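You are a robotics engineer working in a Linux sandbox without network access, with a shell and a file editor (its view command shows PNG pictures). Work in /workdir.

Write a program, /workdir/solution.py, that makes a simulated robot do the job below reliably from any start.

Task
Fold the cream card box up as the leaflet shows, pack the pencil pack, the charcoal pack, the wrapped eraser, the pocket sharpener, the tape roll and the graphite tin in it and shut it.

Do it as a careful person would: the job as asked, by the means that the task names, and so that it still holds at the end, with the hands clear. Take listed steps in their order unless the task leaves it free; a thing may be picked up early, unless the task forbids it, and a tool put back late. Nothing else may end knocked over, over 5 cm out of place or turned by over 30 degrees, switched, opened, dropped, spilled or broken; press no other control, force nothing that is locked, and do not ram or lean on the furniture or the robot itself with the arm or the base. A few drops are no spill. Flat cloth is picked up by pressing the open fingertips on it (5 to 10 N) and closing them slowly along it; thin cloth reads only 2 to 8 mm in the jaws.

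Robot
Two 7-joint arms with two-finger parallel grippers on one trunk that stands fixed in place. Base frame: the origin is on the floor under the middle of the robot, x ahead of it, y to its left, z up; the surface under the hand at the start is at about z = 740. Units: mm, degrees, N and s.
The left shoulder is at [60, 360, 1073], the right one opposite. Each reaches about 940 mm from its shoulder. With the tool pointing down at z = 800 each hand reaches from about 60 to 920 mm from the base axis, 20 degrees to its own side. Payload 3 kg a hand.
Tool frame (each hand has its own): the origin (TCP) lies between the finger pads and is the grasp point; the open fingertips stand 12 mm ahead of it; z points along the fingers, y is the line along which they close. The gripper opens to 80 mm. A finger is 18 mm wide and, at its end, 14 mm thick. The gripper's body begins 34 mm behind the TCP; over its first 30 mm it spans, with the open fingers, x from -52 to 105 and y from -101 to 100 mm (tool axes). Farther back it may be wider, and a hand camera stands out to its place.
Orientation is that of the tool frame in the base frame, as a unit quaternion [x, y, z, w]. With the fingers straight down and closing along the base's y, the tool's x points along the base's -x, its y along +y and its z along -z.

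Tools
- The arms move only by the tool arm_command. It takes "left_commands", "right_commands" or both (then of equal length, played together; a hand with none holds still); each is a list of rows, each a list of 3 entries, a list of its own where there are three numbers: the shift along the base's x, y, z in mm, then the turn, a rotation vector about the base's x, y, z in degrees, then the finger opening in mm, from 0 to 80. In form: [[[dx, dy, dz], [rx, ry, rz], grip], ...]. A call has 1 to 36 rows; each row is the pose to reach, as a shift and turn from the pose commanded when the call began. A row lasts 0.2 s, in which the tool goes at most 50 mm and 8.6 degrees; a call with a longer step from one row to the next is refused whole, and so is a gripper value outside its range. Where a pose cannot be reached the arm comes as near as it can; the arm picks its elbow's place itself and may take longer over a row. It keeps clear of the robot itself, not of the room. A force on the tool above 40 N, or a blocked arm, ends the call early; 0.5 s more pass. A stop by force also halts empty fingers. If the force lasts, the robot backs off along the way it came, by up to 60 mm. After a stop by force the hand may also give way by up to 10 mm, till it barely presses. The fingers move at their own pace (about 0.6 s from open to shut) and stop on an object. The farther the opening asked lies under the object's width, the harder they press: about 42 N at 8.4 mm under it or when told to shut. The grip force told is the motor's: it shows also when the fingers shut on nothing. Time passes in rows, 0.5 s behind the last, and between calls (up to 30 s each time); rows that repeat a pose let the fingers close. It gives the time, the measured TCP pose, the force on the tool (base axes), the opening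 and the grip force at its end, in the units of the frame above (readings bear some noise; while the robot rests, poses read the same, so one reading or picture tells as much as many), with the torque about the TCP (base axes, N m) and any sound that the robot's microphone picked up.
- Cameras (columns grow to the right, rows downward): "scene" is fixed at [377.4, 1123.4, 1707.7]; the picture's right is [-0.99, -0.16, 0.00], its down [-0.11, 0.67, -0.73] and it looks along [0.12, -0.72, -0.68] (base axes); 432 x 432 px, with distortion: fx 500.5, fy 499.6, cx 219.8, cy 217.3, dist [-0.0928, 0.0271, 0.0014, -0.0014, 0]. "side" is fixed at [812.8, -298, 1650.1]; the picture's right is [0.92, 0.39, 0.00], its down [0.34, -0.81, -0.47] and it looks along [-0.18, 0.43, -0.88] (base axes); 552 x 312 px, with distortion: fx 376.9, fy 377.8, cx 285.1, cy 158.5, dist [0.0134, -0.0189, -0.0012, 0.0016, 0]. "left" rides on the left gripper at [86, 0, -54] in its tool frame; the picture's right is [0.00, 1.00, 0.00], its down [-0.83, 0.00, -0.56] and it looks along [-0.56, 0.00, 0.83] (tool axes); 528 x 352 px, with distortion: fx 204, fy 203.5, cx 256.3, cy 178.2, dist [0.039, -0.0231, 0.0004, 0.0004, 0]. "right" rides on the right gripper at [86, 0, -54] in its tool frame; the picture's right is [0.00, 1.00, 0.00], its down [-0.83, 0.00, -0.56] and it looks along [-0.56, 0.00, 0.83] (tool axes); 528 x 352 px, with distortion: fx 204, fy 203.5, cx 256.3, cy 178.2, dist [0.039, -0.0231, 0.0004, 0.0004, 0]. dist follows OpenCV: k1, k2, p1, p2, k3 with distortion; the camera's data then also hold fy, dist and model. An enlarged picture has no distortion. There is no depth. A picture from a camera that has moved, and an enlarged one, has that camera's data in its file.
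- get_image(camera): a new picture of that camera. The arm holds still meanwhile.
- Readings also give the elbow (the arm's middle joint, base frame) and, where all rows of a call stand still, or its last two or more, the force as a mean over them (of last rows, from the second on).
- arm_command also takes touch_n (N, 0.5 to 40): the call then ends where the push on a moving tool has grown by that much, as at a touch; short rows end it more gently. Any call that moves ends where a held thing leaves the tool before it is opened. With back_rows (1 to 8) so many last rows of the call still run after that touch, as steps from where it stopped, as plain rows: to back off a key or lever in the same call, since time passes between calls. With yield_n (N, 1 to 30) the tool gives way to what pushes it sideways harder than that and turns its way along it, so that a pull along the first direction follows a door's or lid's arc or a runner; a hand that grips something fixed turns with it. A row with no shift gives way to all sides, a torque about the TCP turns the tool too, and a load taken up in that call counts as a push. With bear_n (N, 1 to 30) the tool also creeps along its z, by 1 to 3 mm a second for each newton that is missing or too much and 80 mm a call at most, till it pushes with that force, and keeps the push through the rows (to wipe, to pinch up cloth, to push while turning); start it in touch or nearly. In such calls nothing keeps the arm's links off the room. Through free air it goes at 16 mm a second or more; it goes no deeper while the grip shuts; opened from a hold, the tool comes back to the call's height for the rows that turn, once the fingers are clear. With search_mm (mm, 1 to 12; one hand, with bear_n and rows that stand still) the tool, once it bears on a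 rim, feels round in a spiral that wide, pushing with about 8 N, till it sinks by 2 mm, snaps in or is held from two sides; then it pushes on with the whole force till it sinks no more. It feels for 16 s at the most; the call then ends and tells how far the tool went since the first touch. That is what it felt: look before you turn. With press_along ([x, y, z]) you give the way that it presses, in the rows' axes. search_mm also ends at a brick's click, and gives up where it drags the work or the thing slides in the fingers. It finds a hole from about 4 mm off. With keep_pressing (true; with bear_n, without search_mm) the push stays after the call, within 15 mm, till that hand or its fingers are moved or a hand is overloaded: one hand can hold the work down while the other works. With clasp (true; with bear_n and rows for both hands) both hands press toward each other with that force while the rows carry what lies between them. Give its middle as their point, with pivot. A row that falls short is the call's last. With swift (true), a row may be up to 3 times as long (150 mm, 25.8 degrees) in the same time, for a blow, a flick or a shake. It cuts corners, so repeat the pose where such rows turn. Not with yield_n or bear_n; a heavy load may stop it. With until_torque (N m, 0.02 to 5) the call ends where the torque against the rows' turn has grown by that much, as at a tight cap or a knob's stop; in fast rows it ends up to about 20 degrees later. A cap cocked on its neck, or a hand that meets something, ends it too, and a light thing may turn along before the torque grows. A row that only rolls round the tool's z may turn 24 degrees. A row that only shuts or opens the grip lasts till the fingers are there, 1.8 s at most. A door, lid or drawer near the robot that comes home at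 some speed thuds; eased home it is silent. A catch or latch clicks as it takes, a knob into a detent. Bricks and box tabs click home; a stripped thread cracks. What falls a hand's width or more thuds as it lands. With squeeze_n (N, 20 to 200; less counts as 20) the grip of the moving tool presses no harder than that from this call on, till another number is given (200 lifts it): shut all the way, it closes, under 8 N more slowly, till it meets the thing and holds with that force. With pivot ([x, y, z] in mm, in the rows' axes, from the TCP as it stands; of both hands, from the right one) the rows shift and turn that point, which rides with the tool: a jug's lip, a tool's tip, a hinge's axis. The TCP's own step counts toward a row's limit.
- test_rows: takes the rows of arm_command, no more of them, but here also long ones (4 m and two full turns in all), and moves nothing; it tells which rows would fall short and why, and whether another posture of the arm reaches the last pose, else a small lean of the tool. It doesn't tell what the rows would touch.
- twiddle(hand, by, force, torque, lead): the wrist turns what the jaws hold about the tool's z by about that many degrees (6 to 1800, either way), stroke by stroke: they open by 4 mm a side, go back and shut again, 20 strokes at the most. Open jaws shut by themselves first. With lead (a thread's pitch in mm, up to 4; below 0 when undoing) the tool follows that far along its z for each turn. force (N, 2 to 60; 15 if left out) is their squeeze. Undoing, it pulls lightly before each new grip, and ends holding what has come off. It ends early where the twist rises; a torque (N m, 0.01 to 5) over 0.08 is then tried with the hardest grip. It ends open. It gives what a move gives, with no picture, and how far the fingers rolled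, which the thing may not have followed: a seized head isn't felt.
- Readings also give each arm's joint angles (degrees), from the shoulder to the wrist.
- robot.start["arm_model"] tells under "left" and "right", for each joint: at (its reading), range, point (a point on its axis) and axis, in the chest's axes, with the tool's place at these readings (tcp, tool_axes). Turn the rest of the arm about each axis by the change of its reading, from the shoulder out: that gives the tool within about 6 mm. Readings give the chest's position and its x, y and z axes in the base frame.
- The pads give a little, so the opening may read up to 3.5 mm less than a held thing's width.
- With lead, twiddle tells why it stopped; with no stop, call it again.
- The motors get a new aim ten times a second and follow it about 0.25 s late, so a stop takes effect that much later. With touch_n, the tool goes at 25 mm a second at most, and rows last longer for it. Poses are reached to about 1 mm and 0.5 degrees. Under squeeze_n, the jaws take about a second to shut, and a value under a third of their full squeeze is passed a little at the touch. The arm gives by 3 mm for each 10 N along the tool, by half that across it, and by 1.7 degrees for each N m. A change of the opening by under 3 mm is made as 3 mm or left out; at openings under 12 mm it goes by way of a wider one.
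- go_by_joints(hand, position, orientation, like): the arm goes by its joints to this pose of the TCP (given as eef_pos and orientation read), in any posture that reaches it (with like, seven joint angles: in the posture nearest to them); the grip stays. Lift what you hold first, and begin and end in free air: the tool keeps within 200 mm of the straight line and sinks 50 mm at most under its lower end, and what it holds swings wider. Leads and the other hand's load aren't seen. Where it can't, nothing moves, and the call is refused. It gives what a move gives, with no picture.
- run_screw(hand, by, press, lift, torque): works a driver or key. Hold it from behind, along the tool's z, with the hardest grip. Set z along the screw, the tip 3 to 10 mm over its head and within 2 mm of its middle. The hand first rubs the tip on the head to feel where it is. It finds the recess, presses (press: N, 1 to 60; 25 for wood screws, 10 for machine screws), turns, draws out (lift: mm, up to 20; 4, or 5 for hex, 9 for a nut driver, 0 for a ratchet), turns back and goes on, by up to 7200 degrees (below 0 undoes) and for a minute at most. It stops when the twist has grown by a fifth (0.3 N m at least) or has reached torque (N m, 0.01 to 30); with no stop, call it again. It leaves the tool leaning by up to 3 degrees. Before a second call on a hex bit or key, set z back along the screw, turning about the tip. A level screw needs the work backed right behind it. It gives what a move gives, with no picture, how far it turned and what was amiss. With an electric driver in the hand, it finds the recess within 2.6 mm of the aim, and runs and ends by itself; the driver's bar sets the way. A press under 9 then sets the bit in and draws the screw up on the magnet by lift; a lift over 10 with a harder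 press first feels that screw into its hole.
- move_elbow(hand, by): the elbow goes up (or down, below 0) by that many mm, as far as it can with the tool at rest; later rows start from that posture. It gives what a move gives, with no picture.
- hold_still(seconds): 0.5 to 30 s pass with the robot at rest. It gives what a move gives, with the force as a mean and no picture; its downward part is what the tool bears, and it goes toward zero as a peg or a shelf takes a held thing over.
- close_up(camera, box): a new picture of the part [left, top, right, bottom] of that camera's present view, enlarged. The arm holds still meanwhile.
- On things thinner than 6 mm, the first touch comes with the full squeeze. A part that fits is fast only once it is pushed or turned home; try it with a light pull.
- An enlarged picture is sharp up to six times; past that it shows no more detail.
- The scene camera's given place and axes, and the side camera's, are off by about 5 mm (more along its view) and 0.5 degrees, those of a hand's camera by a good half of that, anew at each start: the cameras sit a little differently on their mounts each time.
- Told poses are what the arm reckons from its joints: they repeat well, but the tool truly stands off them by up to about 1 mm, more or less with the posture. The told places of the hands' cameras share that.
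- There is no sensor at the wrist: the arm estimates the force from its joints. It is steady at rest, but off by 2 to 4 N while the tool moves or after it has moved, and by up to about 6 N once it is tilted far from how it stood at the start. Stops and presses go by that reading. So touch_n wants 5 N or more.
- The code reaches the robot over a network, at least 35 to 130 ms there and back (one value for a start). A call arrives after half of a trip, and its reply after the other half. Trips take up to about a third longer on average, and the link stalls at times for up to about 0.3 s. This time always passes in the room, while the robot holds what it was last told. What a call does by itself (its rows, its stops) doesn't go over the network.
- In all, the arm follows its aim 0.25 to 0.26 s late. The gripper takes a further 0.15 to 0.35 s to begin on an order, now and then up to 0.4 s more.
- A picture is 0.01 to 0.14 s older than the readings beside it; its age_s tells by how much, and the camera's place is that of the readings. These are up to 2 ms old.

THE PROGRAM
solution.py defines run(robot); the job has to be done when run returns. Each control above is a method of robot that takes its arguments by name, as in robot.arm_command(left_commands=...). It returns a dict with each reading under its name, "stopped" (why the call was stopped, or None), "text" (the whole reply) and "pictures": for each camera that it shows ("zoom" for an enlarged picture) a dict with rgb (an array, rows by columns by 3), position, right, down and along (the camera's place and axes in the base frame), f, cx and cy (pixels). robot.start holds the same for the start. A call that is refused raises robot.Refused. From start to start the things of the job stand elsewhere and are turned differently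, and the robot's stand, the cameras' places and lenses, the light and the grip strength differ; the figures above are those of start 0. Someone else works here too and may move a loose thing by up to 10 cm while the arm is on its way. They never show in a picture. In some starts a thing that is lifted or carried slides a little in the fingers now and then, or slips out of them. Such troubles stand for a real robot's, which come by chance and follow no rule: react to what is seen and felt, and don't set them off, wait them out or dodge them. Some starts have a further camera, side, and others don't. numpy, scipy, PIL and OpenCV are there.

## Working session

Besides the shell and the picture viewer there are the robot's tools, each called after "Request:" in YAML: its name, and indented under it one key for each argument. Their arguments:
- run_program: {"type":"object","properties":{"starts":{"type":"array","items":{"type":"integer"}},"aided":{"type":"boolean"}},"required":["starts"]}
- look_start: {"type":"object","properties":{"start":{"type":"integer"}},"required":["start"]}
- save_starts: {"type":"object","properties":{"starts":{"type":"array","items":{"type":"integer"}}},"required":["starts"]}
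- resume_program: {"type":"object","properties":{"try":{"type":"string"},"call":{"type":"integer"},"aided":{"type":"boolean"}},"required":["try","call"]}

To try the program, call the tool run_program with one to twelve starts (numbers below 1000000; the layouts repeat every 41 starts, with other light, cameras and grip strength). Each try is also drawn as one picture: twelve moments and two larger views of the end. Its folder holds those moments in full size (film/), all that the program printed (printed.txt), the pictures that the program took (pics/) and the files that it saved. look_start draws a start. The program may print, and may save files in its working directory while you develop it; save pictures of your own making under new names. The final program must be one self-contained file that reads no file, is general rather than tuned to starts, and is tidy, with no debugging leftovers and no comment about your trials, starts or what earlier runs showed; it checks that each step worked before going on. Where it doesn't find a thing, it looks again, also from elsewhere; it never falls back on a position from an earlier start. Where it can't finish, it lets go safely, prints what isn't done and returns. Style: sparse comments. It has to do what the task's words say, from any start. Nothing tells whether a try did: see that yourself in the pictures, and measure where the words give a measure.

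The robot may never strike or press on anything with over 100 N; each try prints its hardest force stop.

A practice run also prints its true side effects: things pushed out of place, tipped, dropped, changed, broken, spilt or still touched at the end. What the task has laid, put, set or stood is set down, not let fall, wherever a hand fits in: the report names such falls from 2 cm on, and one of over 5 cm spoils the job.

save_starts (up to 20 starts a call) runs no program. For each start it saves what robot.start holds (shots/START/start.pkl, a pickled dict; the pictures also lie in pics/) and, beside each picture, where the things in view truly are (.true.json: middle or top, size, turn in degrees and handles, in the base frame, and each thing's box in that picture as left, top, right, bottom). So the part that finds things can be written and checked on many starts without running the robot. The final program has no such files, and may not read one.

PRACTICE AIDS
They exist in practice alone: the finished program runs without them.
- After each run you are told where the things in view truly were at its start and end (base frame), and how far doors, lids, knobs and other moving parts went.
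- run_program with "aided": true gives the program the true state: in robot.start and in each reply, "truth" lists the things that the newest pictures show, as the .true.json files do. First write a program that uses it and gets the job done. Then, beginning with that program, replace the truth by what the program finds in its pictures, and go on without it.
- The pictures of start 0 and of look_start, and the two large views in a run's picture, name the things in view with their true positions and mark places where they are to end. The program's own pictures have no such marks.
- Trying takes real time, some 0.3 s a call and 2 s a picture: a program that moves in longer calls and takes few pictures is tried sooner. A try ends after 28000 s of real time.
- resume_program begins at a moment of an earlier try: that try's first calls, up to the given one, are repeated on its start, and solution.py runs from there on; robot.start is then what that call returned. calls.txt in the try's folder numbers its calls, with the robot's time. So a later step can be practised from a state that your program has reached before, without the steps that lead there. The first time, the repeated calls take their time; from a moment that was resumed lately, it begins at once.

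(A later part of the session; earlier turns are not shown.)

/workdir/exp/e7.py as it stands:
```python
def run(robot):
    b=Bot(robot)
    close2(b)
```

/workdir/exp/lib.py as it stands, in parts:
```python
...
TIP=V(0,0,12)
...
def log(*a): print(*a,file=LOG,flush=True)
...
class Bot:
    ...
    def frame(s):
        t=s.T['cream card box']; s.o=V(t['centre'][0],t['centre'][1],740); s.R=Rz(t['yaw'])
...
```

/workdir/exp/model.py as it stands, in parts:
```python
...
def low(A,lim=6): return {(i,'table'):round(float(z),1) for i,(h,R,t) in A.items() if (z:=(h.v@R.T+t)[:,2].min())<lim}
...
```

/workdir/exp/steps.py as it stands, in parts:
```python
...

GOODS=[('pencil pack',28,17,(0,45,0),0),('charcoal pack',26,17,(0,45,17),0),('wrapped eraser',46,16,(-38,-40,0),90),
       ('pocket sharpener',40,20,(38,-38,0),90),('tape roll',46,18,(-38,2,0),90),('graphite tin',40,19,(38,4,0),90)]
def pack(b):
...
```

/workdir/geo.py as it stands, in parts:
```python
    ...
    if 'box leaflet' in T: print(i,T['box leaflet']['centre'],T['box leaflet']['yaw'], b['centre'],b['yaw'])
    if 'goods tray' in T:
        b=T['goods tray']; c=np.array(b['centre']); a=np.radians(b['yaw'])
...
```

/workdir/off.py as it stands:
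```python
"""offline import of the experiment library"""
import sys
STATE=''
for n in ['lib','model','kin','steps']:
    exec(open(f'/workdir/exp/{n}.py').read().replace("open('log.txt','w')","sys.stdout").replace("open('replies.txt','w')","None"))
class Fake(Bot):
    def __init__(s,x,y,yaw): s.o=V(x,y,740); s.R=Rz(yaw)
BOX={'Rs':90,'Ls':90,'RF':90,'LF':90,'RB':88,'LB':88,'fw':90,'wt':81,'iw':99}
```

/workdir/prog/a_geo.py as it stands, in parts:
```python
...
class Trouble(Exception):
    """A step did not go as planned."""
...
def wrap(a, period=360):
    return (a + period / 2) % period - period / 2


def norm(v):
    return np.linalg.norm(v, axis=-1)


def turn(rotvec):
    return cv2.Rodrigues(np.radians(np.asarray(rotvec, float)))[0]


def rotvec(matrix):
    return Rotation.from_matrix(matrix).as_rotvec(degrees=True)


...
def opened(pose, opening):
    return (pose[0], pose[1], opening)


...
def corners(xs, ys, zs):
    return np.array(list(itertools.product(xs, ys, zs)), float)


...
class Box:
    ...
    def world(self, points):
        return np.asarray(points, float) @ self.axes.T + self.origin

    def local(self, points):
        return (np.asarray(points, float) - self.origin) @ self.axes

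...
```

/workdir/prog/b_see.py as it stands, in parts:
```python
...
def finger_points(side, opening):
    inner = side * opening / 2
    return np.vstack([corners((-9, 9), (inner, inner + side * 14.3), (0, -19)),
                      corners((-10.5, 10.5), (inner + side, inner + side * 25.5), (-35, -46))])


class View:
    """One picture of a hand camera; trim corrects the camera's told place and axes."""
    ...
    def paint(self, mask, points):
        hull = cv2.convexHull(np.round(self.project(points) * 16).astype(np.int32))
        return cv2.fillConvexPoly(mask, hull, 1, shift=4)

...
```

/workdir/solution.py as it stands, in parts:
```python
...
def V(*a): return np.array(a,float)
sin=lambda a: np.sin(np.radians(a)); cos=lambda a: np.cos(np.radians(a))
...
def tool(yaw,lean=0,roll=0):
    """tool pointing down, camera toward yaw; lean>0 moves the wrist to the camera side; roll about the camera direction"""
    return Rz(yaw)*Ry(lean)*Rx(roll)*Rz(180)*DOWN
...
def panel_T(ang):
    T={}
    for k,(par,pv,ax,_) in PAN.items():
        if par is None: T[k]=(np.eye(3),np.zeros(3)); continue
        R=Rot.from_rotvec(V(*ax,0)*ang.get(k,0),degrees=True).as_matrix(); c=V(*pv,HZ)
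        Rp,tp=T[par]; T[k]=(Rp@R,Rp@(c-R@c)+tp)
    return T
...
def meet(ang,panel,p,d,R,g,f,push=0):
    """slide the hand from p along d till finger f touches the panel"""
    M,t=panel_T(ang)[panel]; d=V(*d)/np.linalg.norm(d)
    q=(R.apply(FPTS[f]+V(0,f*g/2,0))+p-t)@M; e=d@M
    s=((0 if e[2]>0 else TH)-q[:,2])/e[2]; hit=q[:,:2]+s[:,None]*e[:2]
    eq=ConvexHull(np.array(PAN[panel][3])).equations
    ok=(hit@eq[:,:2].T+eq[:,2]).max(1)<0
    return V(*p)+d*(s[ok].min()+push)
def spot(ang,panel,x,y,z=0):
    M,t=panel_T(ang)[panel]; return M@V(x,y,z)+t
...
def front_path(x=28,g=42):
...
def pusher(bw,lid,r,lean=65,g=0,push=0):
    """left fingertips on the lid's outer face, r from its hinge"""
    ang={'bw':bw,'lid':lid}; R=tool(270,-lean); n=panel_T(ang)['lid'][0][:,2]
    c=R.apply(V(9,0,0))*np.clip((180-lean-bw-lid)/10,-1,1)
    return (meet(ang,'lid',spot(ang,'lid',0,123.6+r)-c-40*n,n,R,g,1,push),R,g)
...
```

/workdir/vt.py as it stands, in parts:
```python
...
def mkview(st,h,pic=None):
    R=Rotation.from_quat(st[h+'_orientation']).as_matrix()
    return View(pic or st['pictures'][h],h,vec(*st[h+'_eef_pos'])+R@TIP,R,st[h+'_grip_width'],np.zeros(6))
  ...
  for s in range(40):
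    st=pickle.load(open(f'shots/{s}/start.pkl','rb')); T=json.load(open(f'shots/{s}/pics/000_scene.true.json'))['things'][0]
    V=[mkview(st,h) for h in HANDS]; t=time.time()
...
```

View /tmp/m.png

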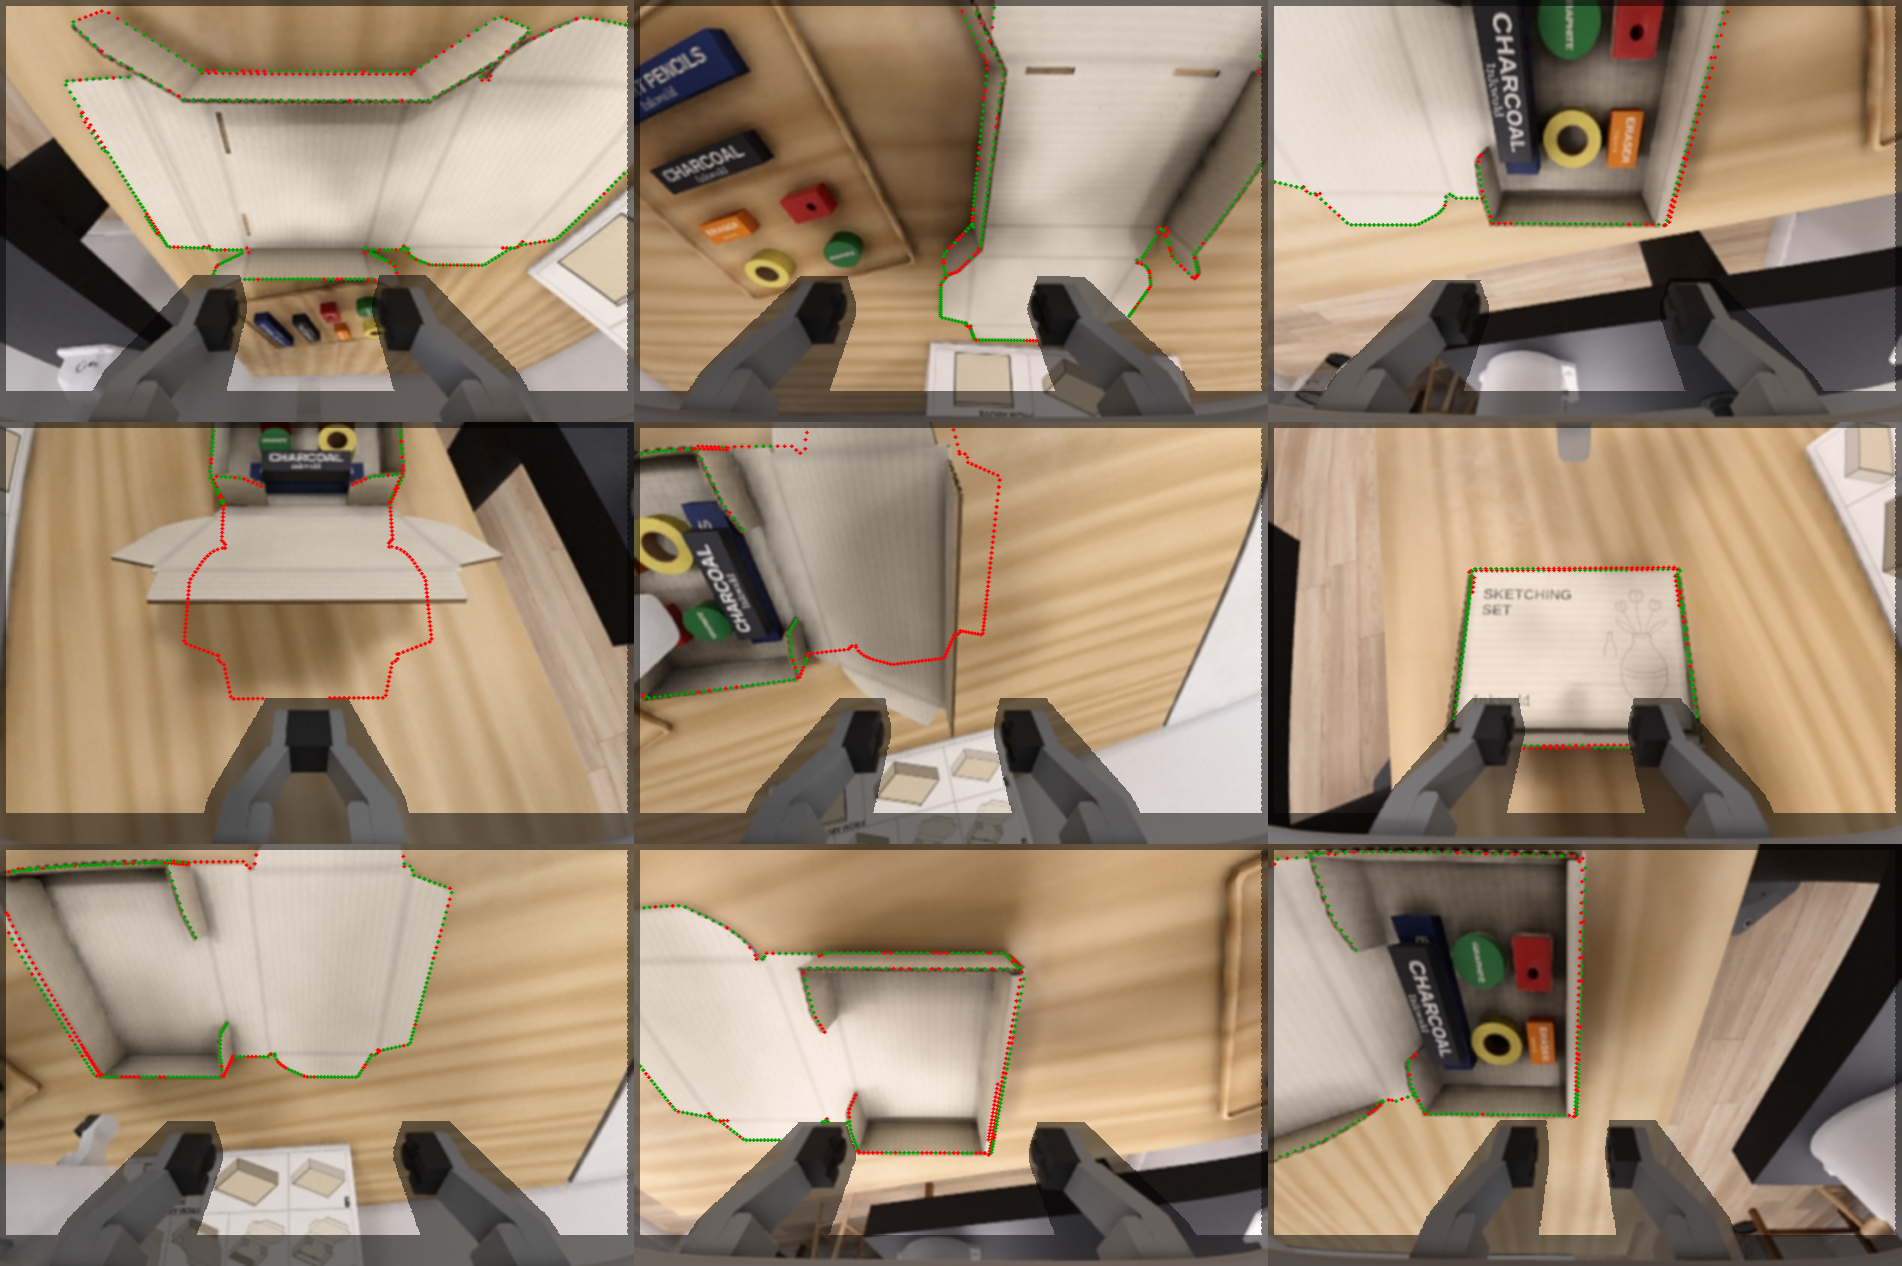

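```bash
cd /workdir; cat > t_.py <<'E'
from off import *
m=1;S='Rs';R=tool(0,20); Z=lambda a: max(4,min(47*sin(a)-np.interp(a,(45,70),(10,14)),29))
Q=lambda a,push:(meet({S:a},S,V(m*200,0,Z(a)),(-m,0,0),R,0,1,push),R,0)
def O(a,push):
    ang={S:a}; n=panel_T(ang)[S][0][:,2]
    return (meet(ang,S,spot(ang,S,m*138,0)+R.apply(V(-9,0,0))*-1-25*n,n,R,0,1,push),R,0)
print([(a,*Q(a,np.interp(a,(17,40),(0,1.5)))[0][[0,2]].round(1).tolist()) for a in range(11,105,6)])
print([(a,*O(a,1.5)[0][[0,2]].round(1).tolist()) for a in (90,100,110,118,126,132,138,144,149,153,155,160)])
print([(a,*O(a,0)[0][[0,2]].round(1).tolist()) for a in (90,100,110,118,126,132,138,144,149,153,155,160)])
for a,q in front_path(): print({k:round(v) for k,v in a.items()},q[0][1:],q[2])
r=52
for a in ((37,0,132),(46,2,131),(55,3,130),(65,5,128),(75,6,125),(80,6,90),(86,6,65),(90,10,r),(90,20,r),(90,30,r),(90,40,r),(90,50,r),(90,60,r),(90,68,r)):
    R=tool(270,-65); ang={'bw':a[0],'lid':a[1]}
    c=R.apply(V(9,0,0))*np.sign(115-a[0]-a[1])
    print(a,pusher(*a)[0],spot(ang,'lid',0,123.6+a[2])-c)
E
python3 t_.py; for r in 049 052 055 056; do echo "== $r";  awk '/^def run/{p=1} p' runs/${r}_start2/solution.py | cut -c1-220; grep -v "     q " runs/${r}_start2/log.txt | sed -E 's/ (RB|LB|RF|LF|Rs|Ls|iw|wt|fw)=[-0-9.]+//g' | cut -c1-170 | head -24; done
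```

```text
[(11, 155.6, 4.0), (17, 152.7, 4.0), (23, 150.9, 8.4), (29, 148.4, 12.8), (35, 145.5, 17.0), (41, 142.5, 20.8), (47, 139.0, 24.1), (53, 134.9, 26.3), (59, 130.6, 28.0), (65, 125.9, 29.0), (71, 120.8, 29.0), (77, 116.9, 29.0), (83, 113.5, 29.0), (89, 110.3, 29.0), (95, 107.1, 29.0), (101, 103.8, 29.0)]
[(90, 109.8, 34.7), (100, 103.4, 34.1), (110, 97.3, 32.5), (118, 92.6, 30.4), (126, 88.3, 27.6), (132, 85.4, 25.2), (138, 82.7, 22.5), (144, 80.3, 19.5), (149, 78.6, 16.8), (153, 77.3, 14.6), (155, 76.8, 13.5), (160, 75.6, 10.5)]
[(90, 111.3, 34.7), (100, 104.9, 34.4), (110, 98.7, 33.0), (118, 94.0, 31.1), (126, 89.6, 28.5), (132, 86.5, 26.2), (138, 83.7, 23.6), (144, 81.2, 20.7), (149, 79.3, 18.1), (153, 78.0, 16.0), (155, 77.4, 14.8), (160, 76.1, 11.9)]
{'fw': 12, 'wt': 7, 'iw': 7} [-209.7   18.5] 42
{'fw': 18, 'wt': 7, 'iw': 7} [-205.7   28. ] 42
{'fw': 24, 'wt': 7, 'iw': 7} [-201.8   37.1] 42
{'fw': 30, 'wt': 7, 'iw': 7} [-195.9   45.7] 42
{'fw': 36, 'wt': 7, 'iw': 7} [-189.1   53.6] 42
{'fw': 42, 'wt': 7, 'iw': 7} [-182.3   60.8] 42
{'fw': 48, 'wt': 7, 'iw': 7} [-174.1   67.2] 42
{'fw': 54, 'wt': 7, 'iw': 7} [-165.2   72.8] 42
{'fw': 60, 'wt': 7, 'iw': 7} [-155.9   77.4] 42
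{'fw': 66, 'wt': 7, 'iw': 7} [-146.1   81. ] 42
{'fw': 72, 'wt': 7, 'iw': 7} [-136.    83.7] 42
{'fw': 78, 'wt': 7, 'iw': 7} [-125.7   85.3] 42
{'fw': 84, 'wt': 7, 'iw': 7} [-115.3   85.8] 42
{'fw': 90, 'wt': 7, 'iw': 7} [-104.9   85.3] 42
{'fw': 90, 'wt': 13, 'iw': 7} [-99.9  84.2] 42
{'fw': 90, 'wt': 20, 'iw': 10} [-94.2  81.8] 42
{'fw': 90, 'wt': 29, 'iw': 11} [-88.7  78.3] 42
{'fw': 90, 'wt': 39, 'iw': 11} [-83.9  73.9] 42
{'fw': 90, 'wt': 49, 'iw': 11} [-79.8  68.7] 42
{'fw': 90, 'wt': 59, 'iw': 11} [-71.7  64.7] 42
{'fw': 90, 'wt': 69, 'iw': 11} [-63.8  58.5] 42
{'fw': 90, 'wt': 79, 'iw': 11} [-56.9  50. ] 42
{'fw': 90, 'wt': 89, 'iw': 11} [-56.3  42.7] 42
{'fw': 90, 'wt': 97, 'iw': 13} [-56.9  35.6] 42
{'fw': 90, 'wt': 97, 'iw': 23} [-58.7  29.3] 42
{'fw': 90, 'wt': 97, 'iw': 33} [-61.3  24. ] 40
{'fw': 90, 'wt': 97, 'iw': 43} [-63.3  19.4] 35
{'fw': 90, 'wt': 97, 'iw': 53} [-65.6  15.7] 29
{'fw': 90, 'wt': 97, 'iw': 63} [-68.4  12.9] 23
(37, 0, 132) [  0.  224.1  99.9] [  0.  224.1  99.9]
(46, 2, 131) [  0.  201.6 123.5] [  0.  201.6 123.5]
(55, 3, 130) [  0.  177.3 141.3] [  0.  177.3 141.3]
(65, 5, 128) [  0.  145.2 155.7] [  0.  145.2 155.7]
(75, 6, 125) [  0.  113.3 161.9] [  0.  113.3 161.9]
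(80, 6, 90) [  0.   96.1 129.2] [  0.   96.1 129.2]
(86, 6, 65) [  0.   82.6 105.1] [  0.   82.6 105.1]
(90, 10, 52) [ 0.  72.6 91.7] [ 0.  72.6 91.7]
(90, 20, 52) [ 0.  62.2 93.8] [ 0.  63.7 89.6]
(90, 30, 52) [-0.  50.1 98.4] [ -0.   47.8 102.2]
(90, 40, 52) [-0.  40.3 97.2] [-0.  40.3 97.2]
(90, 50, 52) [-0.  33.7 91. ] [-0.  33.7 91. ]
(90, 60, 52) [-0.  28.3 83.7] [-0.  28.3 83.7]
(90, 68, 52) [-0.  25.  77.2] [-0.  25.  77.2]
== 049
def run(robot):
    b=Bot(robot); b.frame(); b.sync('left'); b.sync('right')
    raise_lid(b); crease_flap(b)
     stage room 39 31 gap 68 0 0 [-37.  33.  15. 109.  28.  72.  37.] [  32.   26.   15.  114.  -10.   41. -112.]
226 pinch      L[  0.4 324.2  11.5][ 1.6 -0.9  1.3] R[  0.2 -73.6  24.4][ 0.9  0.6 -0.7] box[0. 0. 1.]-0/0
227 tilt       L[  0.5 324.1  11.5][ 1.6 -0.9  1.3] R[  0.6 -78.   24.9][ 0.1  0.6 -0.1] box[ 0.5 -1.9 12. ]-0/8 lid=-0.3
229 under      L[ -0.2 288.3  62.2][2.5 3.  0.7] R[  0.5 -79.   24.6][ 0.7 -1.7  0.3] box[ 0.8 -2.9 11. ]-0/7 lid=4.5 Lw=0.2
230 level      L[ -0.2 287.2  61.5][2.  0.1 0.2] R[ -0.1 -74.   24.5][1.1 0.1 0.6] box[0. 0. 2.]-0/0 flap=1.4 lid=10.0
231 a41        L[  0.1 244.4 133.2][ 2.   0.2 -0.7] R[ -0.  -74.   24.5][ 1.1 -0.3  0.5] box[0. 0. 3.]-0/1 flap=2.3 lid=13.9
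232 a65        L[ -0.7 168.9 190.7][ 1.6  1.3 -0.8] R[  0.  -74.1  24.5][ 1.  -0.3  0.7] box[0. 0. 2.]-0/0 flap=2.3 lid=13.3
233 a89        L[  0.3  76.1 212. ][2.  0.4 0.4] R[  0.1 -74.   24.5][ 1.1 -0.2  0.9] box[0. 0. 2.]-0/0 flap=2.3 lid=11.4
234 a97        L[ -0.2  44.6 210.6][2.8 0.  0.6] R[  0.  -74.1  24.5][ 1.3 -0.6  0.9] box[0. 0. 2.]-0/0 flap=2.3 lid=12.4 bw=90.5
237 rest       L[  0.4 244.3 133. ][ 1.8 -1.5  0.8] R[  0.  -73.8  24.4][ 1.2 -0.5  1.8] box[0. 0. 2.]-0/0 flap=1.5 lid=0.2
== 052
def run(robot):
    b=Bot(robot); b.frame()
    wings(b); fork(b)
     lid state (old) (37.4, 0)
     stage room 15 20 gap -117 0 0 [-17.  47.   0.  89.  60.  84. -83.] [  7.  48.  15.  90.  75.  53. -75.]
265 pinch      L[-115.8  199.6  100.3][ 1.9  1.6 -0.5] R[115.2 199.  100.1][ 1.1  0.  -2.1] box[-1.  0.  2.]0/0 Lw=11.9 Rw=11.3 flap=55.8 lid=-1.1 bw=38.3
266 top        L[-116.8  199.6  100.2][-0.2  1.7 -0.8] R[ 91.5 190.6 111.5][1.4 2.4 1.5] box[-2. -1.  1.]-1/0 Lw=12.1 Rw=107.3 flap=55.8 lid=-0.6 bw=38.0
267 back       L[-116.1  198.7  100.1][-2.1  0.9 -0.1] R[110.9 194.  108.9][3.3 1.1 0.1] box[-0. -1.  2.]0/0 Lw=11.9 Rw=45.4 flap=55.8 lid=-1.0 bw=38.2
268 top        L[-90.7 190.2 111.4][ 1.  -2.6  0.4] R[110.8 193.7 108.5][ 1.   1.5 -0.5] box[-0. -2.  2.]0/1 Lw=108.3 Rw=44.6 flap=55.8 lid=2.0 bw=35.0
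269 back       L[-107.3  192.   110.4][-0.9  0.   0.3] R[111.  193.4 108.5][ 3.5 -0.6 -1.2] box[-1. -3.  3.]-1/1 Lw=61.6 Rw=44.7 flap=55.8 lid=1.8 bw=35.1
272 free       L[-129.1  167.2  141. ][ 1.7  1.3 -1.8] R[129.3 166.8 142. ][ 1.3  0.2 -0.5] box[-0. -2.  1.]0/0 Lw=60.0 Rw=59.3 flap=55.8 bw=35.4
     lid state 36.0 0.0
276 side       L[-131.6  201.4   97.2][ 1.5  2.3 -0.3] R[132.3 200.9  97.1][ 1.  -0.2 -0.5] box[-0. -2.  1.]0/0 Lw=60.0 Rw=59.3 flap=55.8 bw=35.4
278 d5         L[-93.1 201.6  96.9][-2.2  3.4  0.4] R[ 92.8 201.8  97.6][ 4.9 -0.6  1.4] box[-0. -4.  1.]0/0 Lw=104.2 Rw=104.3 flap=55.8 lid=-0.5 bw=33.6
     lid state 34.8 -0.5
279 26         L[-92.5 196.2 104. ][-0.8  1.8 -0.4] R[ 93.1 196.  105. ][ 3.9 -1.  -1.8] box[ 1. -5.  1.]-1/0 Lw=103.9 Rw=112.3 flap=55.7 lid=-0.5 bw=36.0
280 d22        L[-75.4 196.2 104.6][-1.1  3.6 -0.5] R[ 75.5 196.  105.1][ 3.6 -0.2 -0.1] box[ 8. -5.  2.]-1/0 Lw=117.5 Rw=142.9 flap=55.7 lid=-0.6 bw=36.0
   >> stopped in row 2 (right hand): the held thing left the tool; the commanded pose is now the measured one
281 halt       L[-74.6 196.4 104.4][ 0.2  3.1 -0.2] R[ 75.  195.9 104.2][ 3.4 -0.3 -1. ] box[ 9. -6.  2.]-1/0 Lw=131.3 Rw=163.8 flap=55.7 lid=-1.8 bw=38.1
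== 055
def run(robot):
    b=Bot(robot)
    to_B(b); close(b)
     stage room 99 39 gap 112 None 0 [-26. -16.   3. 148.   1.  48. -23.] [ 42.  34.  15.  98. -11.  50. -29.]
302 pinch      L[-331.   -78.4  247.3][1.  0.3 1.3] R[  0.2 -73.9  24.6][ 0.9  0.7 -0. ] box[0. 0. 1.]0/0 bw=37.2
303 slid       L[-150.2  291.4  247.3][ 0.3 -0.6  1.1] R[  0.1 -73.1  25. ][ 0.1 -0.2 -1.7] box[1.  0.3 2. ]-0/0 bw=37.0
     stage room 52 12 gap 175 0 0 [-39.  35.  15.  99.  37.  95.  38.] [  50.   26.    0.  119.   82.   14. -103.]
312 touch      L[ -0.2 223.6 100.5][ 2.7 -0.1  0.4] R[ -0.5 -85.8  38. ][ 0.9 -1.5 -0.2] box[-0.3  1.   1. ]-0/0 flap=55.7 lid=-0.5 Rw=103.4 Lw=99.5
313 p5         L[ -0.1 113.4 162.6][2.8 0.5 0.4] R[ -0.5 -85.9  38.1][ 1.  -1.7 -0.1] box[-0.3  1.   1. ]-0/0 flap=55.7 lid=4.4 Rw=103.4 Lw=99.5
315 p8         L[ 0.3 74.1 86.2][3.1 2.3 1.3] R[ -0.2 -86.3  38.2][ 0.9 -3.9  0.1] box[0. 0. 1.]-0/0 lid=9.0 bw=90.5 Rw=103.4
316 p10        L[ 0.1 61.5 81.8][2.1 3.5 2. ] R[ -0.1 -86.8  38.2][ 0.8 -5.2  0.3] box[ 0.3 -1.   1. ]-0/0 lid=24.1 bw=90.6 Rw=103.4
317 p12        L[ 0.3 55.2 78.6][2.4 5.4 4.1] R[ -0.1 -87.4  38.1][ 0.9 -6.7  0.7] box[ 0.5 -1.9  1. ]-0/0 lid=37.3 bw=90.6 Rw=103.4
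319 away       L[-0.1 53.1 78.4][3.4 0.8 3.5] R[  -1.  -120.2   92.9][-0.3 -0.1 -1.3] box[ -0.1 -11.4   1. ]-0/0 lid=25.5 bw=90.5 Rw=103.4
321 68         L[ 0.2 34.9 71.4][2.9 0.1 0.3] R[  -0.9 -119.9   92.8][-0.1 -0.1 -1.3] box[  0.7 -72.3   1. ]-0/0 lid=18.0 bw=65.0 Rw=103.4
322 t56        L[ 0.2 35.  71.4][2.9 0.3 0.3] R[ -0.4 -89.7  82. ][-0.3 -1.  -0.6] box[  0.7 -72.3   1. ]-0/0 lid=18.0 bw=64.8 Rw=103.4
323 t70        L[ 0.2 35.  71.4][2.9 0.2 0.1] R[ -0.7 -82.4  75.8][ 0.5 -1.2  0.6] box[  0.7 -72.3   1. ]-0/0 lid=18.0 bw=64.5 Rw=103.4
324 t85        L[ 0.2 35.  71.4][2.9 0.2 0.1] R[ -0.8 -74.4  71.8][ 0.1 -1.4  0.2] box[ -0.2 -72.5   1. ]-0/0 lid=18.0 bw=64.4 Rw=103.4
325 t104       L[ 0.2 35.  71.4][2.9 0.2 0.2] R[ -0.7 -62.1  72.6][-0.2 -1.7 -1.8] box[  0.  -73.5   1. ]-0/0 lid=17.9 bw=64.2 Rw=103.4
326 d73        L[-0.3 30.  67.8][2.4 0.3 1.9] R[ -0.6 -63.8  62.8][-0.1 -0.5  0.8] box[  0.1 -77.6   1. ]-0/0 lid=17.9 bw=64.3 Rw=103.4
327 d78        L[-0.4 28.  63.8][ 3.3 -0.   0.9] R[ -0.9 -66.3  55.5][ 0.3 -0.4  1.4] box[  0.4 -78.6   1. ]-0/0 lid=17.8 bw=64.2
328 off        L[-0.4 28.  63.8][3.3 0.1 1. ] R[ -0.9 -91.3  64.5][ 1.   0.9 -1.1] box[  0.6 -79.6   1. ]-0/0 lid=17.7 bw=63.7 Rw=103.4
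330 press      L[ 0.2 27.6 63.8][ 2.  -0.2  1.2] R[ -0.6 -50.   46.9][ 1.9 -0.6  0.8] box[ -0.1 -80.8   1. ]-0/0 lid=17.6 bw=63.0 Rw=103.4
332 free       L[ -0.   27.6 163.8][ 2.5 -0.4 -0.4] R[ -1.3 -49.8 150.2][ 1.8  1.  -0.3] box[  0.7 -83.7   1. ]-0/0 flap=55.6 lid=18.4 Rw=103.4 Lw=99.5 bw=67.0
335 later      L[ -0.   27.6 163.8][ 2.5 -0.4 -0.4] R[ -1.3 -49.8 150.2][ 1.8  1.  -0.3] box[  0.7 -83.7   1. ]-0/0 flap=55.6 lid=18.4 Rw=103.4 Lw=99.5 bw=66.9
== 056
def run(robot):
    b=Bot(robot); b.frame()
    close(b)
     stage room 50 9 gap 147 0 0 [-39.  35.  15.  99.  37.  95.  38.] [ 42.  27.   0. 122. 130.  38.  26.]
312 touch      L[ -0.9 224.2 100.2][2.  0.9 0.5] R[  0.1 -83.2  37.9][ 0.3 -2.3 -2.8] box[0. 0. 1.]-0/0 flap=55.7 lid=-0.5 Rw=103.4 Lw=99.5
314 p5         L[ -1.  113.9 163. ][3.1 0.3 0. ] R[  0.  -83.1  37.9][ 0.3 -2.1 -2.6] box[0. 0. 1.]-0/0 flap=55.7 lid=4.4 Lw=99.5 Rw=103.4
315 p8         L[-0.5 72.8 93.1][1.7 1.8 2.1] R[  0.2 -83.6  37.9][ 0.4 -3.8 -2.6] box[0. 0. 1.]-0/0 lid=9.0 bw=90.5 Rw=103.4 Lw=99.5
316 p10        L[-0.3 51.9 99.7][1.6 3.7 0.8] R[  0.4 -84.9  37.7][ 0.6 -5.6 -2.8] box[ 0.3 -1.   3. ]-0/1 lid=25.3 bw=90.6 Rw=103.4 Lw=99.5 flap=55.7
317 p12        L[-0.6 34.9 92.6][2.8 2.8 2.3] R[  0.4 -84.7  37.9][ 0.2 -5.4 -2.6] box[ 0.5 -1.9  1. ]-0/0 lid=45.9 bw=90.6 Rw=103.4 Lw=99.5 flap=55.7
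318 p14        L[-0.5 25.5 78.5][2.4 2.1 2.7] R[  0.2 -84.3  38.3][ 0.4 -4.5 -2.6] box[ 0.5 -1.9  1. ]-0/0 lid=65.3 flap=55.7 bw=90.5
320 68         L[ 0.1 24.7 77.3][2.5 0.1 3.6] R[  0.1 -83.9  38.3][ 0.3 -3.9 -2.6] box[ 0.3 -1.   1. ]-0/0 lid=67.3 flap=55.7 bw=90.5
321 away       L[ 0.2 24.8 77.2][ 3.3 -0.6  3.4] R[ -0.1 -98.4  89.3][ 1.5 -1.3 -1.1] box[ 0.3 -1.   1. ]-0/0 lid=67.4 flap=55.7 bw=90.5
323 t56        L[ 0.2 24.8 77.1][ 2.8 -0.3  3.3] R[ -0.4 -89.9  81.8][-0.5 -2.9 -0.6] box[ 0.3 -1.   1. ]-0/0 flap=56.7 lid=67.5 bw=90.5 Rw=103.4
324 t70        L[ 0.1 25.  76.9][2.7 0.5 2.5] R[  0.1 -84.2  75.1][-0.6 -2.9  1.7] box[ 0.3 -1.   1. ]-0/0 flap=71.4 lid=68.7 bw=89.8 Rw=103.4
325 t85        L[ 0.2 25.3 76.9][2.7 1.5 2.9] R[ -0.2 -76.   71. ][-0.6 -6.   1.9] box[ 0.3 -1.   1. ]-0/0 flap=87.8 lid=70.3 bw=88.3 Rw=103.4
326 t104       L[ 0.4 24.8 76.9][ 2.2 -0.   2.2] R[  0.1 -62.3  71.9][-0.7 -4.5  0.6] box[ 0.5 13.6  1. ]-0/0 flap=65.1 lid=78.2 bw=85.7 Rw=103.3 Lw=99.4
328 d73        L[-0.7 21.6 69.4][ 3.  -1.2  2.2] R[  0.1 -64.4  62.1][-0.8 -1.6  0.7] box[ 0.2 14.6  1. ]-0/0 flap=56.1 lid=81.5 bw=88.7 Lw=99.3 Rw=103.3
329 d78        L[-0.7 21.2 65.3][ 3.  -0.2  3. ] R[ -0.4 -66.7  53.6][ 0.6 -0.2  1. ] box[ 0.2 14.6  1. ]-0/0 flap=53.7 lid=83.2 bw=90.5 Lw=99.3 Rw=103.3
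330 off        L[-0.8 21.3 65.2][ 2.7 -0.3  2.2] R[ -0.3 -91.8  64.2][ 0.4  0.8 -2.3] box[ 0.5 13.6  1. ]-0/0 lid=83.3 flap=53.3 bw=90.5 Lw=99.3 Rw=103.3
333 press      L[-1.  21.7 65. ][3.1 1.7 0.3] R[  0.5 -50.2  57.6][-1.6 -3.3 15.7] box[ 0.5 13.6  1. ]-0/0 lid=87.6 flap=25.1 bw=89.4 Lw=99.3 Rw=103.3
335 free       L[ -1.   21.8 164.2][ 3.7 -1.3  0.3] R[  0.1 -51.  149. ][ 1.  -1.8 -1. ] box[ 0.5 13.6  1. ]-0/0 flap=45.3 lid=58.8 Lw=99.3 Rw=103.3 bw=68.6
338 later      L[ -1.   21.8 164.2][ 3.7 -1.3  0.3] R[  0.1 -51.  149. ][ 1.  -1.8 -1. ] box[ 0.5 13.6  1. ]-0/0 flap=45.3 lid=58.9 Lw=99.3 Rw=103.2 bw=68.5
```

```bash
cd /workdir; cat > prog/d_arm.py <<'E'
# ---------------------------------------------------------------- the arms

class Arm:
    """Kinematics of one arm, to choose postures in which a path can be run."""

    def __init__(self, start, hand):
        model, chest = start['arm_model'][hand], np.array(start['chest axes'])
        self.outward = 1 if hand == 'left' else -1
        self.points = np.array(model['point'] + [model['tcp']]) @ chest + start['chest position']
        self.axes = np.array(model['axis']) @ chest
        self.axes /= norm(self.axes)[:, None]
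        self.cross = np.array([np.cross(np.eye(3), a) for a in self.axes])
        self.tool = (np.array(model['tool_axes']) @ chest).T
        self.zero = vec(*model['at'])
        self.low, self.high = np.array(model['range'], float).T
        self.low[[3, 5]] = 30, 0

    def forward(self, q):
        t = np.radians(q - self.zero)[:, None, None]
        steps = np.eye(3) + np.sin(t) * self.cross + (1 - np.cos(t)) * (self.cross @ self.cross)
        r, points, axes = np.eye(3), [self.points[0]], []
        for i in range(7):
            axes.append(r @ self.axes[i])
            r = r @ steps[i]
            points.append(points[-1] + r @ (self.points[i + 1] - self.points[i]))
        return np.array(points), np.array(axes), r @ self.tool

    def follow(self, q, position, rotation, free=1):
        """The joints after going to a pose with the least motion, as rows do; None if out of reach."""
        for _ in range(50):
            points, axes, r = self.forward(q)
            error = np.r_[position - points[7], 300 * cv2.Rodrigues(rotation @ r.T)[0].ravel()]
            if norm(error) < 3:
                return q
            jacobian = np.c_[np.cross(axes, points[7] - points[:7]), 300 * axes].T * free
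            q = q + np.degrees(jacobian.T @ np.linalg.solve(jacobian @ jacobian.T + 100 * np.eye(6),
                                                            error * min(1, 80 / norm(error))))
        return None

    def posture(self, position, rotation, swivel):
        x, y = (position - self.points[0])[:2]
        q = vec(-np.degrees(np.arctan2(self.outward * y, x)) - .7 * swivel, 30, swivel, 110, 0, 45, 0)
        _, axes, r = self.forward(q)
        twist = r.T @ rotation
        q[6] = np.degrees(np.arctan2(twist[1, 0] - twist[0, 1], twist[0, 0] + twist[1, 1])) * np.sign(axes[6] @ r[:, 2])
        q = self.follow(q, position, rotation, vec(1, 1, 0, 1, 1, 1, 1))
        if q is not None:
            middle = (self.low[6] + self.high[6]) / 2
            q[6] = middle + wrap(q[6] - middle)
        return q

    def room(self, q):
        return np.minimum(q - self.low, self.high - q).min()

    def balls(self, q, gripper=False):
        """Spheres (x, y, z, radius) round the forearm and the wrist."""
        points, axes, r = self.forward(q)
        wrist, flange, z, side = points[5], points[6], r[:, 2], -self.outward * axes[5]
        ahead = axes[4] * np.sign(axes[4] @ (points[4] - points[3]))
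        rods = [(wrist - 10 * side, wrist + 80 * side, 50), (wrist + 85 * side, wrist + 60 * side - 190 * ahead, 38),
                (wrist - 200 * ahead, wrist - 390 * ahead, 62), (flange - 150 * z, flange - 20 * z, 72),
                (wrist, flange - 107 * z, 48)]
        if gripper:
            rods.append((points[7] - 50 * z, points[7] - 80 * z, 110))
        u = np.linspace(0, 1, 6)[:, None]
        return np.vstack([np.c_[a + (b - a) * u, np.full(6, radius)] for a, b, radius in rods])


def gap(a, b):
    return (norm(a[:, None, :3] - b[None, :, :3]) - a[:, None, 3] - b[None, :, 3]).min()


def hand_points(box, pose):
    """Outermost points of the fingers, the gripper's body and its camera, in the base frame."""
    points = np.vstack([finger_points(-1, pose[2]), finger_points(1, pose[2]),
                        corners((-21, 21), (-102, 102), (-52, -122)), corners((-52,), (-17, 17), (-57,)),
                        corners((87,), (-17, 17), (-46,)), corners((107,), (-17, 17), (-69,))])
    return box.world(points @ pose[1].T + pose[0])


class Way:
    """One hand's path with a posture for it; room is what the joints have left, in degrees."""

    def __init__(self, arm, box, index, path, swivel):
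        self.index, self.path, self.room, self.balls = index, path, -99, []
        self.first = q = arm.posture(*box.tcp(path[0]), swivel)
        room = 99
        for pose in path:
            q = None if q is None else arm.follow(q, *box.tcp(pose))
            if q is None:
                return
            room = min(room, arm.room(q))
            self.balls.append(arm.balls(q))
        spheres = np.vstack(self.balls)
        swing = (arm.outward * spheres[:, 1] + spheres[:, 3]).max() - abs(arm.points[0, 1])
        height = (spheres[:, 2] - spheres[:, 3]).min() - box.table
        self.room = min(room, height / 2, (170 - swing) / 3 if arm.outward < 0 else 99)
        self.merit = min(self.room, 16) - .03 * abs(swivel - 15)


def plan(arms, box, surround, **choices):
    """Choose one of each hand's paths and a posture for it. Returns (margin, {hand: Way})."""
    ways = {}
    for hand, paths in choices.items():
        ways[hand] = []
        for index, path in enumerate(paths):
            clear = surround.clearance(np.vstack([hand_points(box, pose) for pose in path]))
            for swivel in (0, 15, 30, 45) if clear > 0 else ():
                way = Way(arms[hand], box, index, path, swivel)
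                if way.room > 0:
                    way.room = min(way.room, clear)
                    way.merit += min(clear, 16) - .5 * index / len(paths)
                    ways[hand].append(way)
    best = -np.inf, -99, {}
    for pair in itertools.product(*ways.values()):
        margin, merit = min(w.room for w in pair), sum(w.merit for w in pair)
        if len(pair) == 2:
            a, b = (w.balls for w in pair)
            apart = min(gap(a[min(i, len(a) - 1)], b[min(i, len(b) - 1)]) for i in range(max(len(a), len(b))))
            margin, merit = min(margin, (apart - 4) / 2), merit + min(apart, 50) / 3
        merit += 3 * min(margin, 6)
        if merit > best[0]:
            best = merit, margin, dict(zip(ways, pair))
    return best[1:]


class Rig:
    """The robot, commanded by hand poses in the frame of the box."""

    def __init__(self, robot):
        self.robot, self.last = robot, robot.start
        self.arms = {hand: Arm(robot.start, hand) for hand in HANDS}
        self.trims = {hand: np.zeros(6) for hand in HANDS}
        self.box = Box((0, 0, 0), 740)
        self.aim = {hand: (*self.tcp(hand), 80) for hand in HANDS}

    def tcp(self, hand):
        return vec(*self.last[hand + '_eef_pos']), Rotation.from_quat(self.last[hand + '_orientation']).as_matrix()

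    def joints(self, hand):
        return vec(*self.last[hand + '_joint angles'])

    def width(self, hand):
        return self.last[hand + '_grip_width']

    def force(self, hand):
        return vec(*(self.last.get(hand + '_mean force') or self.last[hand + '_wrist_force'])) @ self.box.axes

    def tip(self, hand):
        """Where the fingertips are."""
        position, r = self.tcp(hand)
        return self.box.local(position + r @ TIP)

    def pose(self, hand):
        """The pose that the hand has been told."""
        position, r, opening = self.aim[hand]
        return self.box.local(position + r @ TIP), self.box.axes.T @ r, opening

    def resync(self, hands=HANDS):
        for hand in hands:
            self.aim[hand] = (*self.tcp(hand), self.aim[hand][2])

    def rows(self, paths, speed, spin):
        now, rows = {hand: self.pose(hand) for hand in paths}, {hand: [] for hand in paths}
        for i in range(max(map(len, paths.values()))):
            goal = {hand: path[min(i, len(path) - 1)] for hand, path in paths.items()}
            legs = {hand: (goal[hand][0] - p, rotvec(goal[hand][1] @ r.T)) for hand, (p, r, _) in now.items()}
            count = max(1, *(int(np.ceil(max(norm(d) / speed, norm(t) / spin) - 1e-6)) for d, t in legs.values()))
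            for hand, (d, t) in legs.items():
                p, r, _ = now[hand]
                rows[hand] += [(*self.box.tcp((p + d * u, turn(t * u) @ r)), goal[hand][2])
                               for u in np.arange(1, count + 1) / count]
            now = goal
        return rows

    def move(self, paths, speed=35, spin=8, wait=0, may_stop=False, **options):
        """Run {hand: pose or list of poses} at speed mm and spin degrees a row; False if stopped."""
        rows = self.rows({h: p if isinstance(p, list) else [p] for h, p in paths.items()}, speed, spin)
        rows = {hand: path + path[-1:] * wait for hand, path in rows.items()}
        for i in range(0, len(next(iter(rows.values()))), 36):
            commands = {}
            for hand, path in rows.items():
                p0, r0, _ = self.aim[hand]
                commands[hand + '_commands'] = [[(p - p0).tolist(), rotvec(r @ r0.T).tolist(), float(g)]
                                                for p, r, g in path[i:i + 36]]
            self.last = self.robot.arm_command(**commands, **options)
            self.aim.update({hand: path[i:i + 36][-1] for hand, path in rows.items()})
            if self.last['stopped']:
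                self.resync()
                if may_stop or 'touch_n' in options:
                    return False
                raise Trouble(f"a move was stopped ({self.last['stopped']})")
            if 'out of reach' in self.last['text']:
                self.resync(rows)
                raise Trouble('a pose was out of reach')
        return True

    def grip(self, openings, wait=3, **options):
        """Work the fingers; card that springs about in them may end a call early."""
        for _ in range(3):
            if self.move({hand: opened(self.pose(hand), g) for hand, g in openings.items()},
                         wait=wait, may_stop=True, **options):
                return
        raise Trouble('the fingers were stopped')

    def swing(self, hand, pose, like):
        """Go through free air by the joints."""
        position, r = self.box.tcp(pose)
        try:
            self.last = self.robot.go_by_joints(hand=hand, position=position.tolist(), like=like.tolist(),
                                                orientation=Rotation.from_matrix(r).as_quat().tolist())
        except self.robot.Refused as refusal:
            raise Trouble(f'a move was refused ({refusal})')
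        self.resync(HANDS if self.last['stopped'] else [hand])
        if self.last['stopped']:
            raise Trouble(f"a move was stopped ({self.last['stopped']})")

    def view(self, hand):
        self.last = self.robot.get_image(camera=hand)
        position, r = self.tcp(hand)
        return View(self.last['pictures'][hand], hand, position + r @ TIP, r, self.width(hand), self.trims[hand])


E
python3 - <<'E'
import json
for l in list(open('/workdir/runs/057_start2/replies.txt'))[1:6]:
    r=json.loads(l); r.pop('truth',0); print(list(r), r['text'][:900].replace('\n',' | ')); print()
E
grep -n "stopped" runs/0[45]*_start2/replies.txt | python3 -c "
import sys,re
print(set(re.findall(r'\"stopped\": (\"[^\"]*\")',sys.stdin.read())))"
```

```text
['n', 'stopped', 'text', 'time_s', 'left_eef_pos', 'left_orientation', 'left_wrist_force', 'left_torque', 'left_grip_width', 'left_grasp_force', 'left_joint angles', 'left_elbow', 'right_eef_pos', 'right_orientation', 'right_wrist_force', 'right_torque', 'right_grip_width', 'right_grasp_force', 'right_joint angles', 'right_elbow', "left joints allow a turn about the tool's z of", 'chest position', 'chest axes', 'stops so far'] time_s: 624.3 | left_eef_pos: [550.0, 312.3, 863.6] | left_orientation: [-0.513, 0.669, -0.328, -0.426] | left_wrist_force: [2.4, -1.3, 0.5] | left_torque: [0.25, -0.04, -0.08] | left_grip_width: 0.0 | left_grasp_force: 33.5 | left_joint angles: [-30.5, 31.6, 18.7, 118.9, 46.8, 76.0, 32.2] | left_elbow: [273.2, 454.9, 1300.9] | right_eef_pos: [496.9, 109.4, 783.7] | right_orientation: [0.679, 0.523, 0.408, -0.314] | right_wrist_force: [-0.2, -1.3, -1.6] | right_torque: [0.38, -0.41, -0.21] | right_grip_width: 50.3 | right_grasp_force: 0.1 | right_joint angles: [40.9, 39.2, 1.5, 115.5, 134.4, 41.6, 19.4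] | right_elbow: [258.0, -186.0, 1266.0] | left joints allow a turn about the tool's z of: [300.0, -90.0] | chest position: [0.1, 0.0, 1073.0] | chest axes: [[1.0, 0.0, 0.0], [0.0, 1.0, 0.0], [0.0, 0.0, 1.0]] | stops so far: 1, the hardest at 45 N

['n', 'stopped', 'text', 'time_s', 'left_eef_pos', 'left_orientation', 'left_wrist_force', 'left_torque', 'left_grip_width', 'left_grasp_force', 'left_joint angles', 'left_elbow', 'right_eef_pos', 'right_orientation', 'right_wrist_force', 'right_torque', 'right_grip_width', 'right_grasp_force', 'right_joint angles', 'right_elbow', 'chest position', 'chest axes', 'stops so far'] time_s: 627.2 | left_eef_pos: [554.6, 326.7, 874.9] | left_orientation: [0.12, 0.917, -0.376, -0.052] | left_wrist_force: [0.8, -1.1, 1.3] | left_torque: [0.33, 0.01, 0.17] | left_grip_width: 0.0 | left_grasp_force: 33.4 | left_joint angles: [-23.7, 21.2, 15.7, 125.0, 40.0, 62.0, -51.1] | left_elbow: [241.1, 415.1, 1339.0] | right_eef_pos: [496.8, 109.4, 783.7] | right_orientation: [0.679, 0.523, 0.408, -0.314] | right_wrist_force: [0.2, -1.2, -1.4] | right_torque: [0.36, -0.31, -0.19] | right_grip_width: 50.3 | right_grasp_force: 0.1 | right_joint angles: [40.9, 39.2, 1.5, 115.5, 134.4, 41.6, 19.4] | right_elbow: [258.0, -186.0, 1266.0] | chest position: [0.1, 0.0, 1073.0] | chest axes: [[1.0, 0.0, 0.0], [0.0, 1.0, 0.0], [0.0, 0.0, 1.0]] | stops so far: 1, the hardest at 45 N

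['n', 'stopped', 'text', 'time_s', 'left_eef_pos', 'left_orientation', 'left_wrist_force', 'left_torque', 'left_grip_width', 'left_grasp_force', 'left_joint angles', 'left_elbow', 'right_eef_pos', 'right_orientation', 'right_wrist_force', 'right_torque', 'right_grip_width', 'right_grasp_force', 'right_joint angles', 'right_elbow', "left joints allow a turn about the tool's z of", 'chest position', 'chest axes', 'stops so far'] time_s: 628.5 | left_eef_pos: [555.4, 327.6, 874.6] | left_orientation: [0.121, 0.917, -0.377, -0.048] | left_wrist_force: [2.0, -1.0, 0.6] | left_torque: [0.25, 0.08, 0.08] | left_grip_width: 69.7 | left_grasp_force: 0.0 | left_joint angles: [-23.9, 21.2, 15.7, 125.1, 40.3, 61.8, -51.7] | left_elbow: [241.0, 416.1, 1338.9] | right_eef_pos: [496.9, 109.4, 783.7] | right_orientation: [0.679, 0.523, 0.408, -0.314] | right_wrist_force: [0.2, -1.0, -1.2] | right_torque: [0.34, -0.34, -0.21] | right_grip_width: 50.3 | right_grasp_force: 0.2 | right_joint angles: [40.9, 39.2, 1.5, 115.5, 134.4, 41.6, 19.4] | right_elbow: [258.0, -186.0, 1266.0] | left joints allow a turn about the tool's z of: [220.0, -170.0] | chest position: [0.1, 0.0, 1073.0] | chest axes: [[1.0, 0.0, 0.0], [0.0, 1.0, 0.0], [0.0, 0.0, 1.0]] | stops so far: 1, the hardest at 45 N

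['n', 'stopped', 'text', 'taken'] taken

['n', 'stopped', 'text', 'time_s', 'left_eef_pos', 'left_orientation', 'left_wrist_force', 'left_torque', 'left_grip_width', 'left_grasp_force', 'left_joint angles', 'left_elbow', 'right_eef_pos', 'right_orientation', 'right_wrist_force', 'right_torque', 'right_grip_width', 'right_grasp_force', 'right_joint angles', 'right_elbow', "left joints allow a turn about the tool's z of", 'chest position', 'chest axes', 'stops so far'] time_s: 632.0 | left_eef_pos: [537.5, 259.5, 814.3] | left_orientation: [0.122, 0.917, -0.377, -0.048] | left_wrist_force: [2.0, 0.6, 1.1] | left_torque: [0.25, -0.08, 0.0] | left_grip_width: 69.7 | left_grasp_force: 0.1 | left_joint angles: [-19.3, 27.1, 19.6, 128.7, 46.5, 50.2, -54.3] | left_elbow: [270.0, 405.1, 1319.1] | right_eef_pos: [496.9, 109.0, 783.7] | right_orientation: [0.679, 0.523, 0.408, -0.314] | right_wrist_force: [-0.1, -1.8, -1.1] | right_torque: [0.35, -0.37, -0.21] | right_grip_width: 50.3 | right_grasp_force: 0.0 | right_joint angles: [40.9, 39.1, 1.5, 115.6, 134.4, 41.6, 19.4] | right_elbow: [258.0, -186.0, 1266.0] | left joints allow a turn about the tool's z of: [220.0, -180.0] | chest position: [0.1, 0.0, 1073.0] | chest axes: [[1.0, 0.0, 0.0], [0.0, 1.0, 0.0], [0.0, 0.0, 1.0]] | stops so far: 1, the hardest at 45 N

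{'"stopped in row 2 (right hand): the held thing left the tool; the commanded pose is now the measured one"', '"stopped in row 4 (left hand): the force on the tool passed its limit at 45 N (the readings are from after the stop); the commanded pose is now the measured one"'}
```

```bash
cd /workdir; python3 - <<'E'
s=open('prog/d_arm.py').read()
s=s.replace("""        self.last = self.robot.get_image(camera=hand)
        position, r = self.tcp(hand)
        return View(self.last['pictures'][hand], hand,""","""        picture = self.robot.get_image(camera=hand)['pictures'][hand]
        position, r = self.tcp(hand)
        return View(picture, hand,""")
open('prog/d_arm.py','w').write(s)
E
cat > t_.py <<'E'
from vt import *
G={'pencil pack':(255,0,0),'charcoal pack':(0,0,0),'wrapped eraser':(0,140,255),'pocket sharpener':(0,0,255),'tape roll':(0,200,200),'graphite tin':(0,160,0)}
im=np.full((900,1800,3),255,np.uint8); rng=np.random.default_rng(0)
def plot(F,c,n):
    F=F[rng.permutation(len(F))[:n]]
    for a,b,l in F:
        cv2.circle(im,(int(420+a*280),int(450-b*280)),1,c,-1); cv2.circle(im,(int(1400+l*200),int(450-b*280)),1,c,-1)
later=[]
for s in range(40):
    st=pickle.load(open(f'shots/{s}/start.pkl','rb')); T={t['name']:t for t in json.load(open(f'shots/{s}/pics/000_right.true.json'))['things']}
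    v=mkview(st,'right'); L=np.log(v.rgb); F=np.stack([L[...,0]-L[...,1],L[...,1]-L[...,2],L.mean(-1)],-1)
    if 'goods tray' not in T: continue
    def mask(t,grow=0):
        sz=vec(*t['size'])/2+grow; return v.paint(np.zeros(v.free.shape,np.uint8),corners((-sz[0],sz[0]),(-sz[1],sz[1]),(-sz[2],sz[2]))@rz(t['yaw']).T+t['centre'])&v.free
    bg=mask({**T['goods tray'],'size':[330,380,0]})
    for n in G:
        if n in T: bg&=1-mask(T[n],8)
    ref=np.median(F[bg>0],0); F=F-ref; plot(F[bg>0],(190,190,190),1500)
    for n in G:
        if n in T: later.append((F[mask(T[n],-5)>0],G[n],50))
for x in later: plot(*x)
for t in np.arange(-1.5,1.6,.5):
    cv2.putText(im,f'{t}',(int(420+t*280),895),0,.5,(0,0,0)); cv2.putText(im,f'{t}',(5,int(450-t*280)),0,.5,(0,0,0)); cv2.putText(im,f'{t}',(int(1400+t*200),895),0,.5,(0,0,0))
cv2.imwrite('/tmp/m.png',im)
E
python3 t_.py
```

```text
(no output)
```

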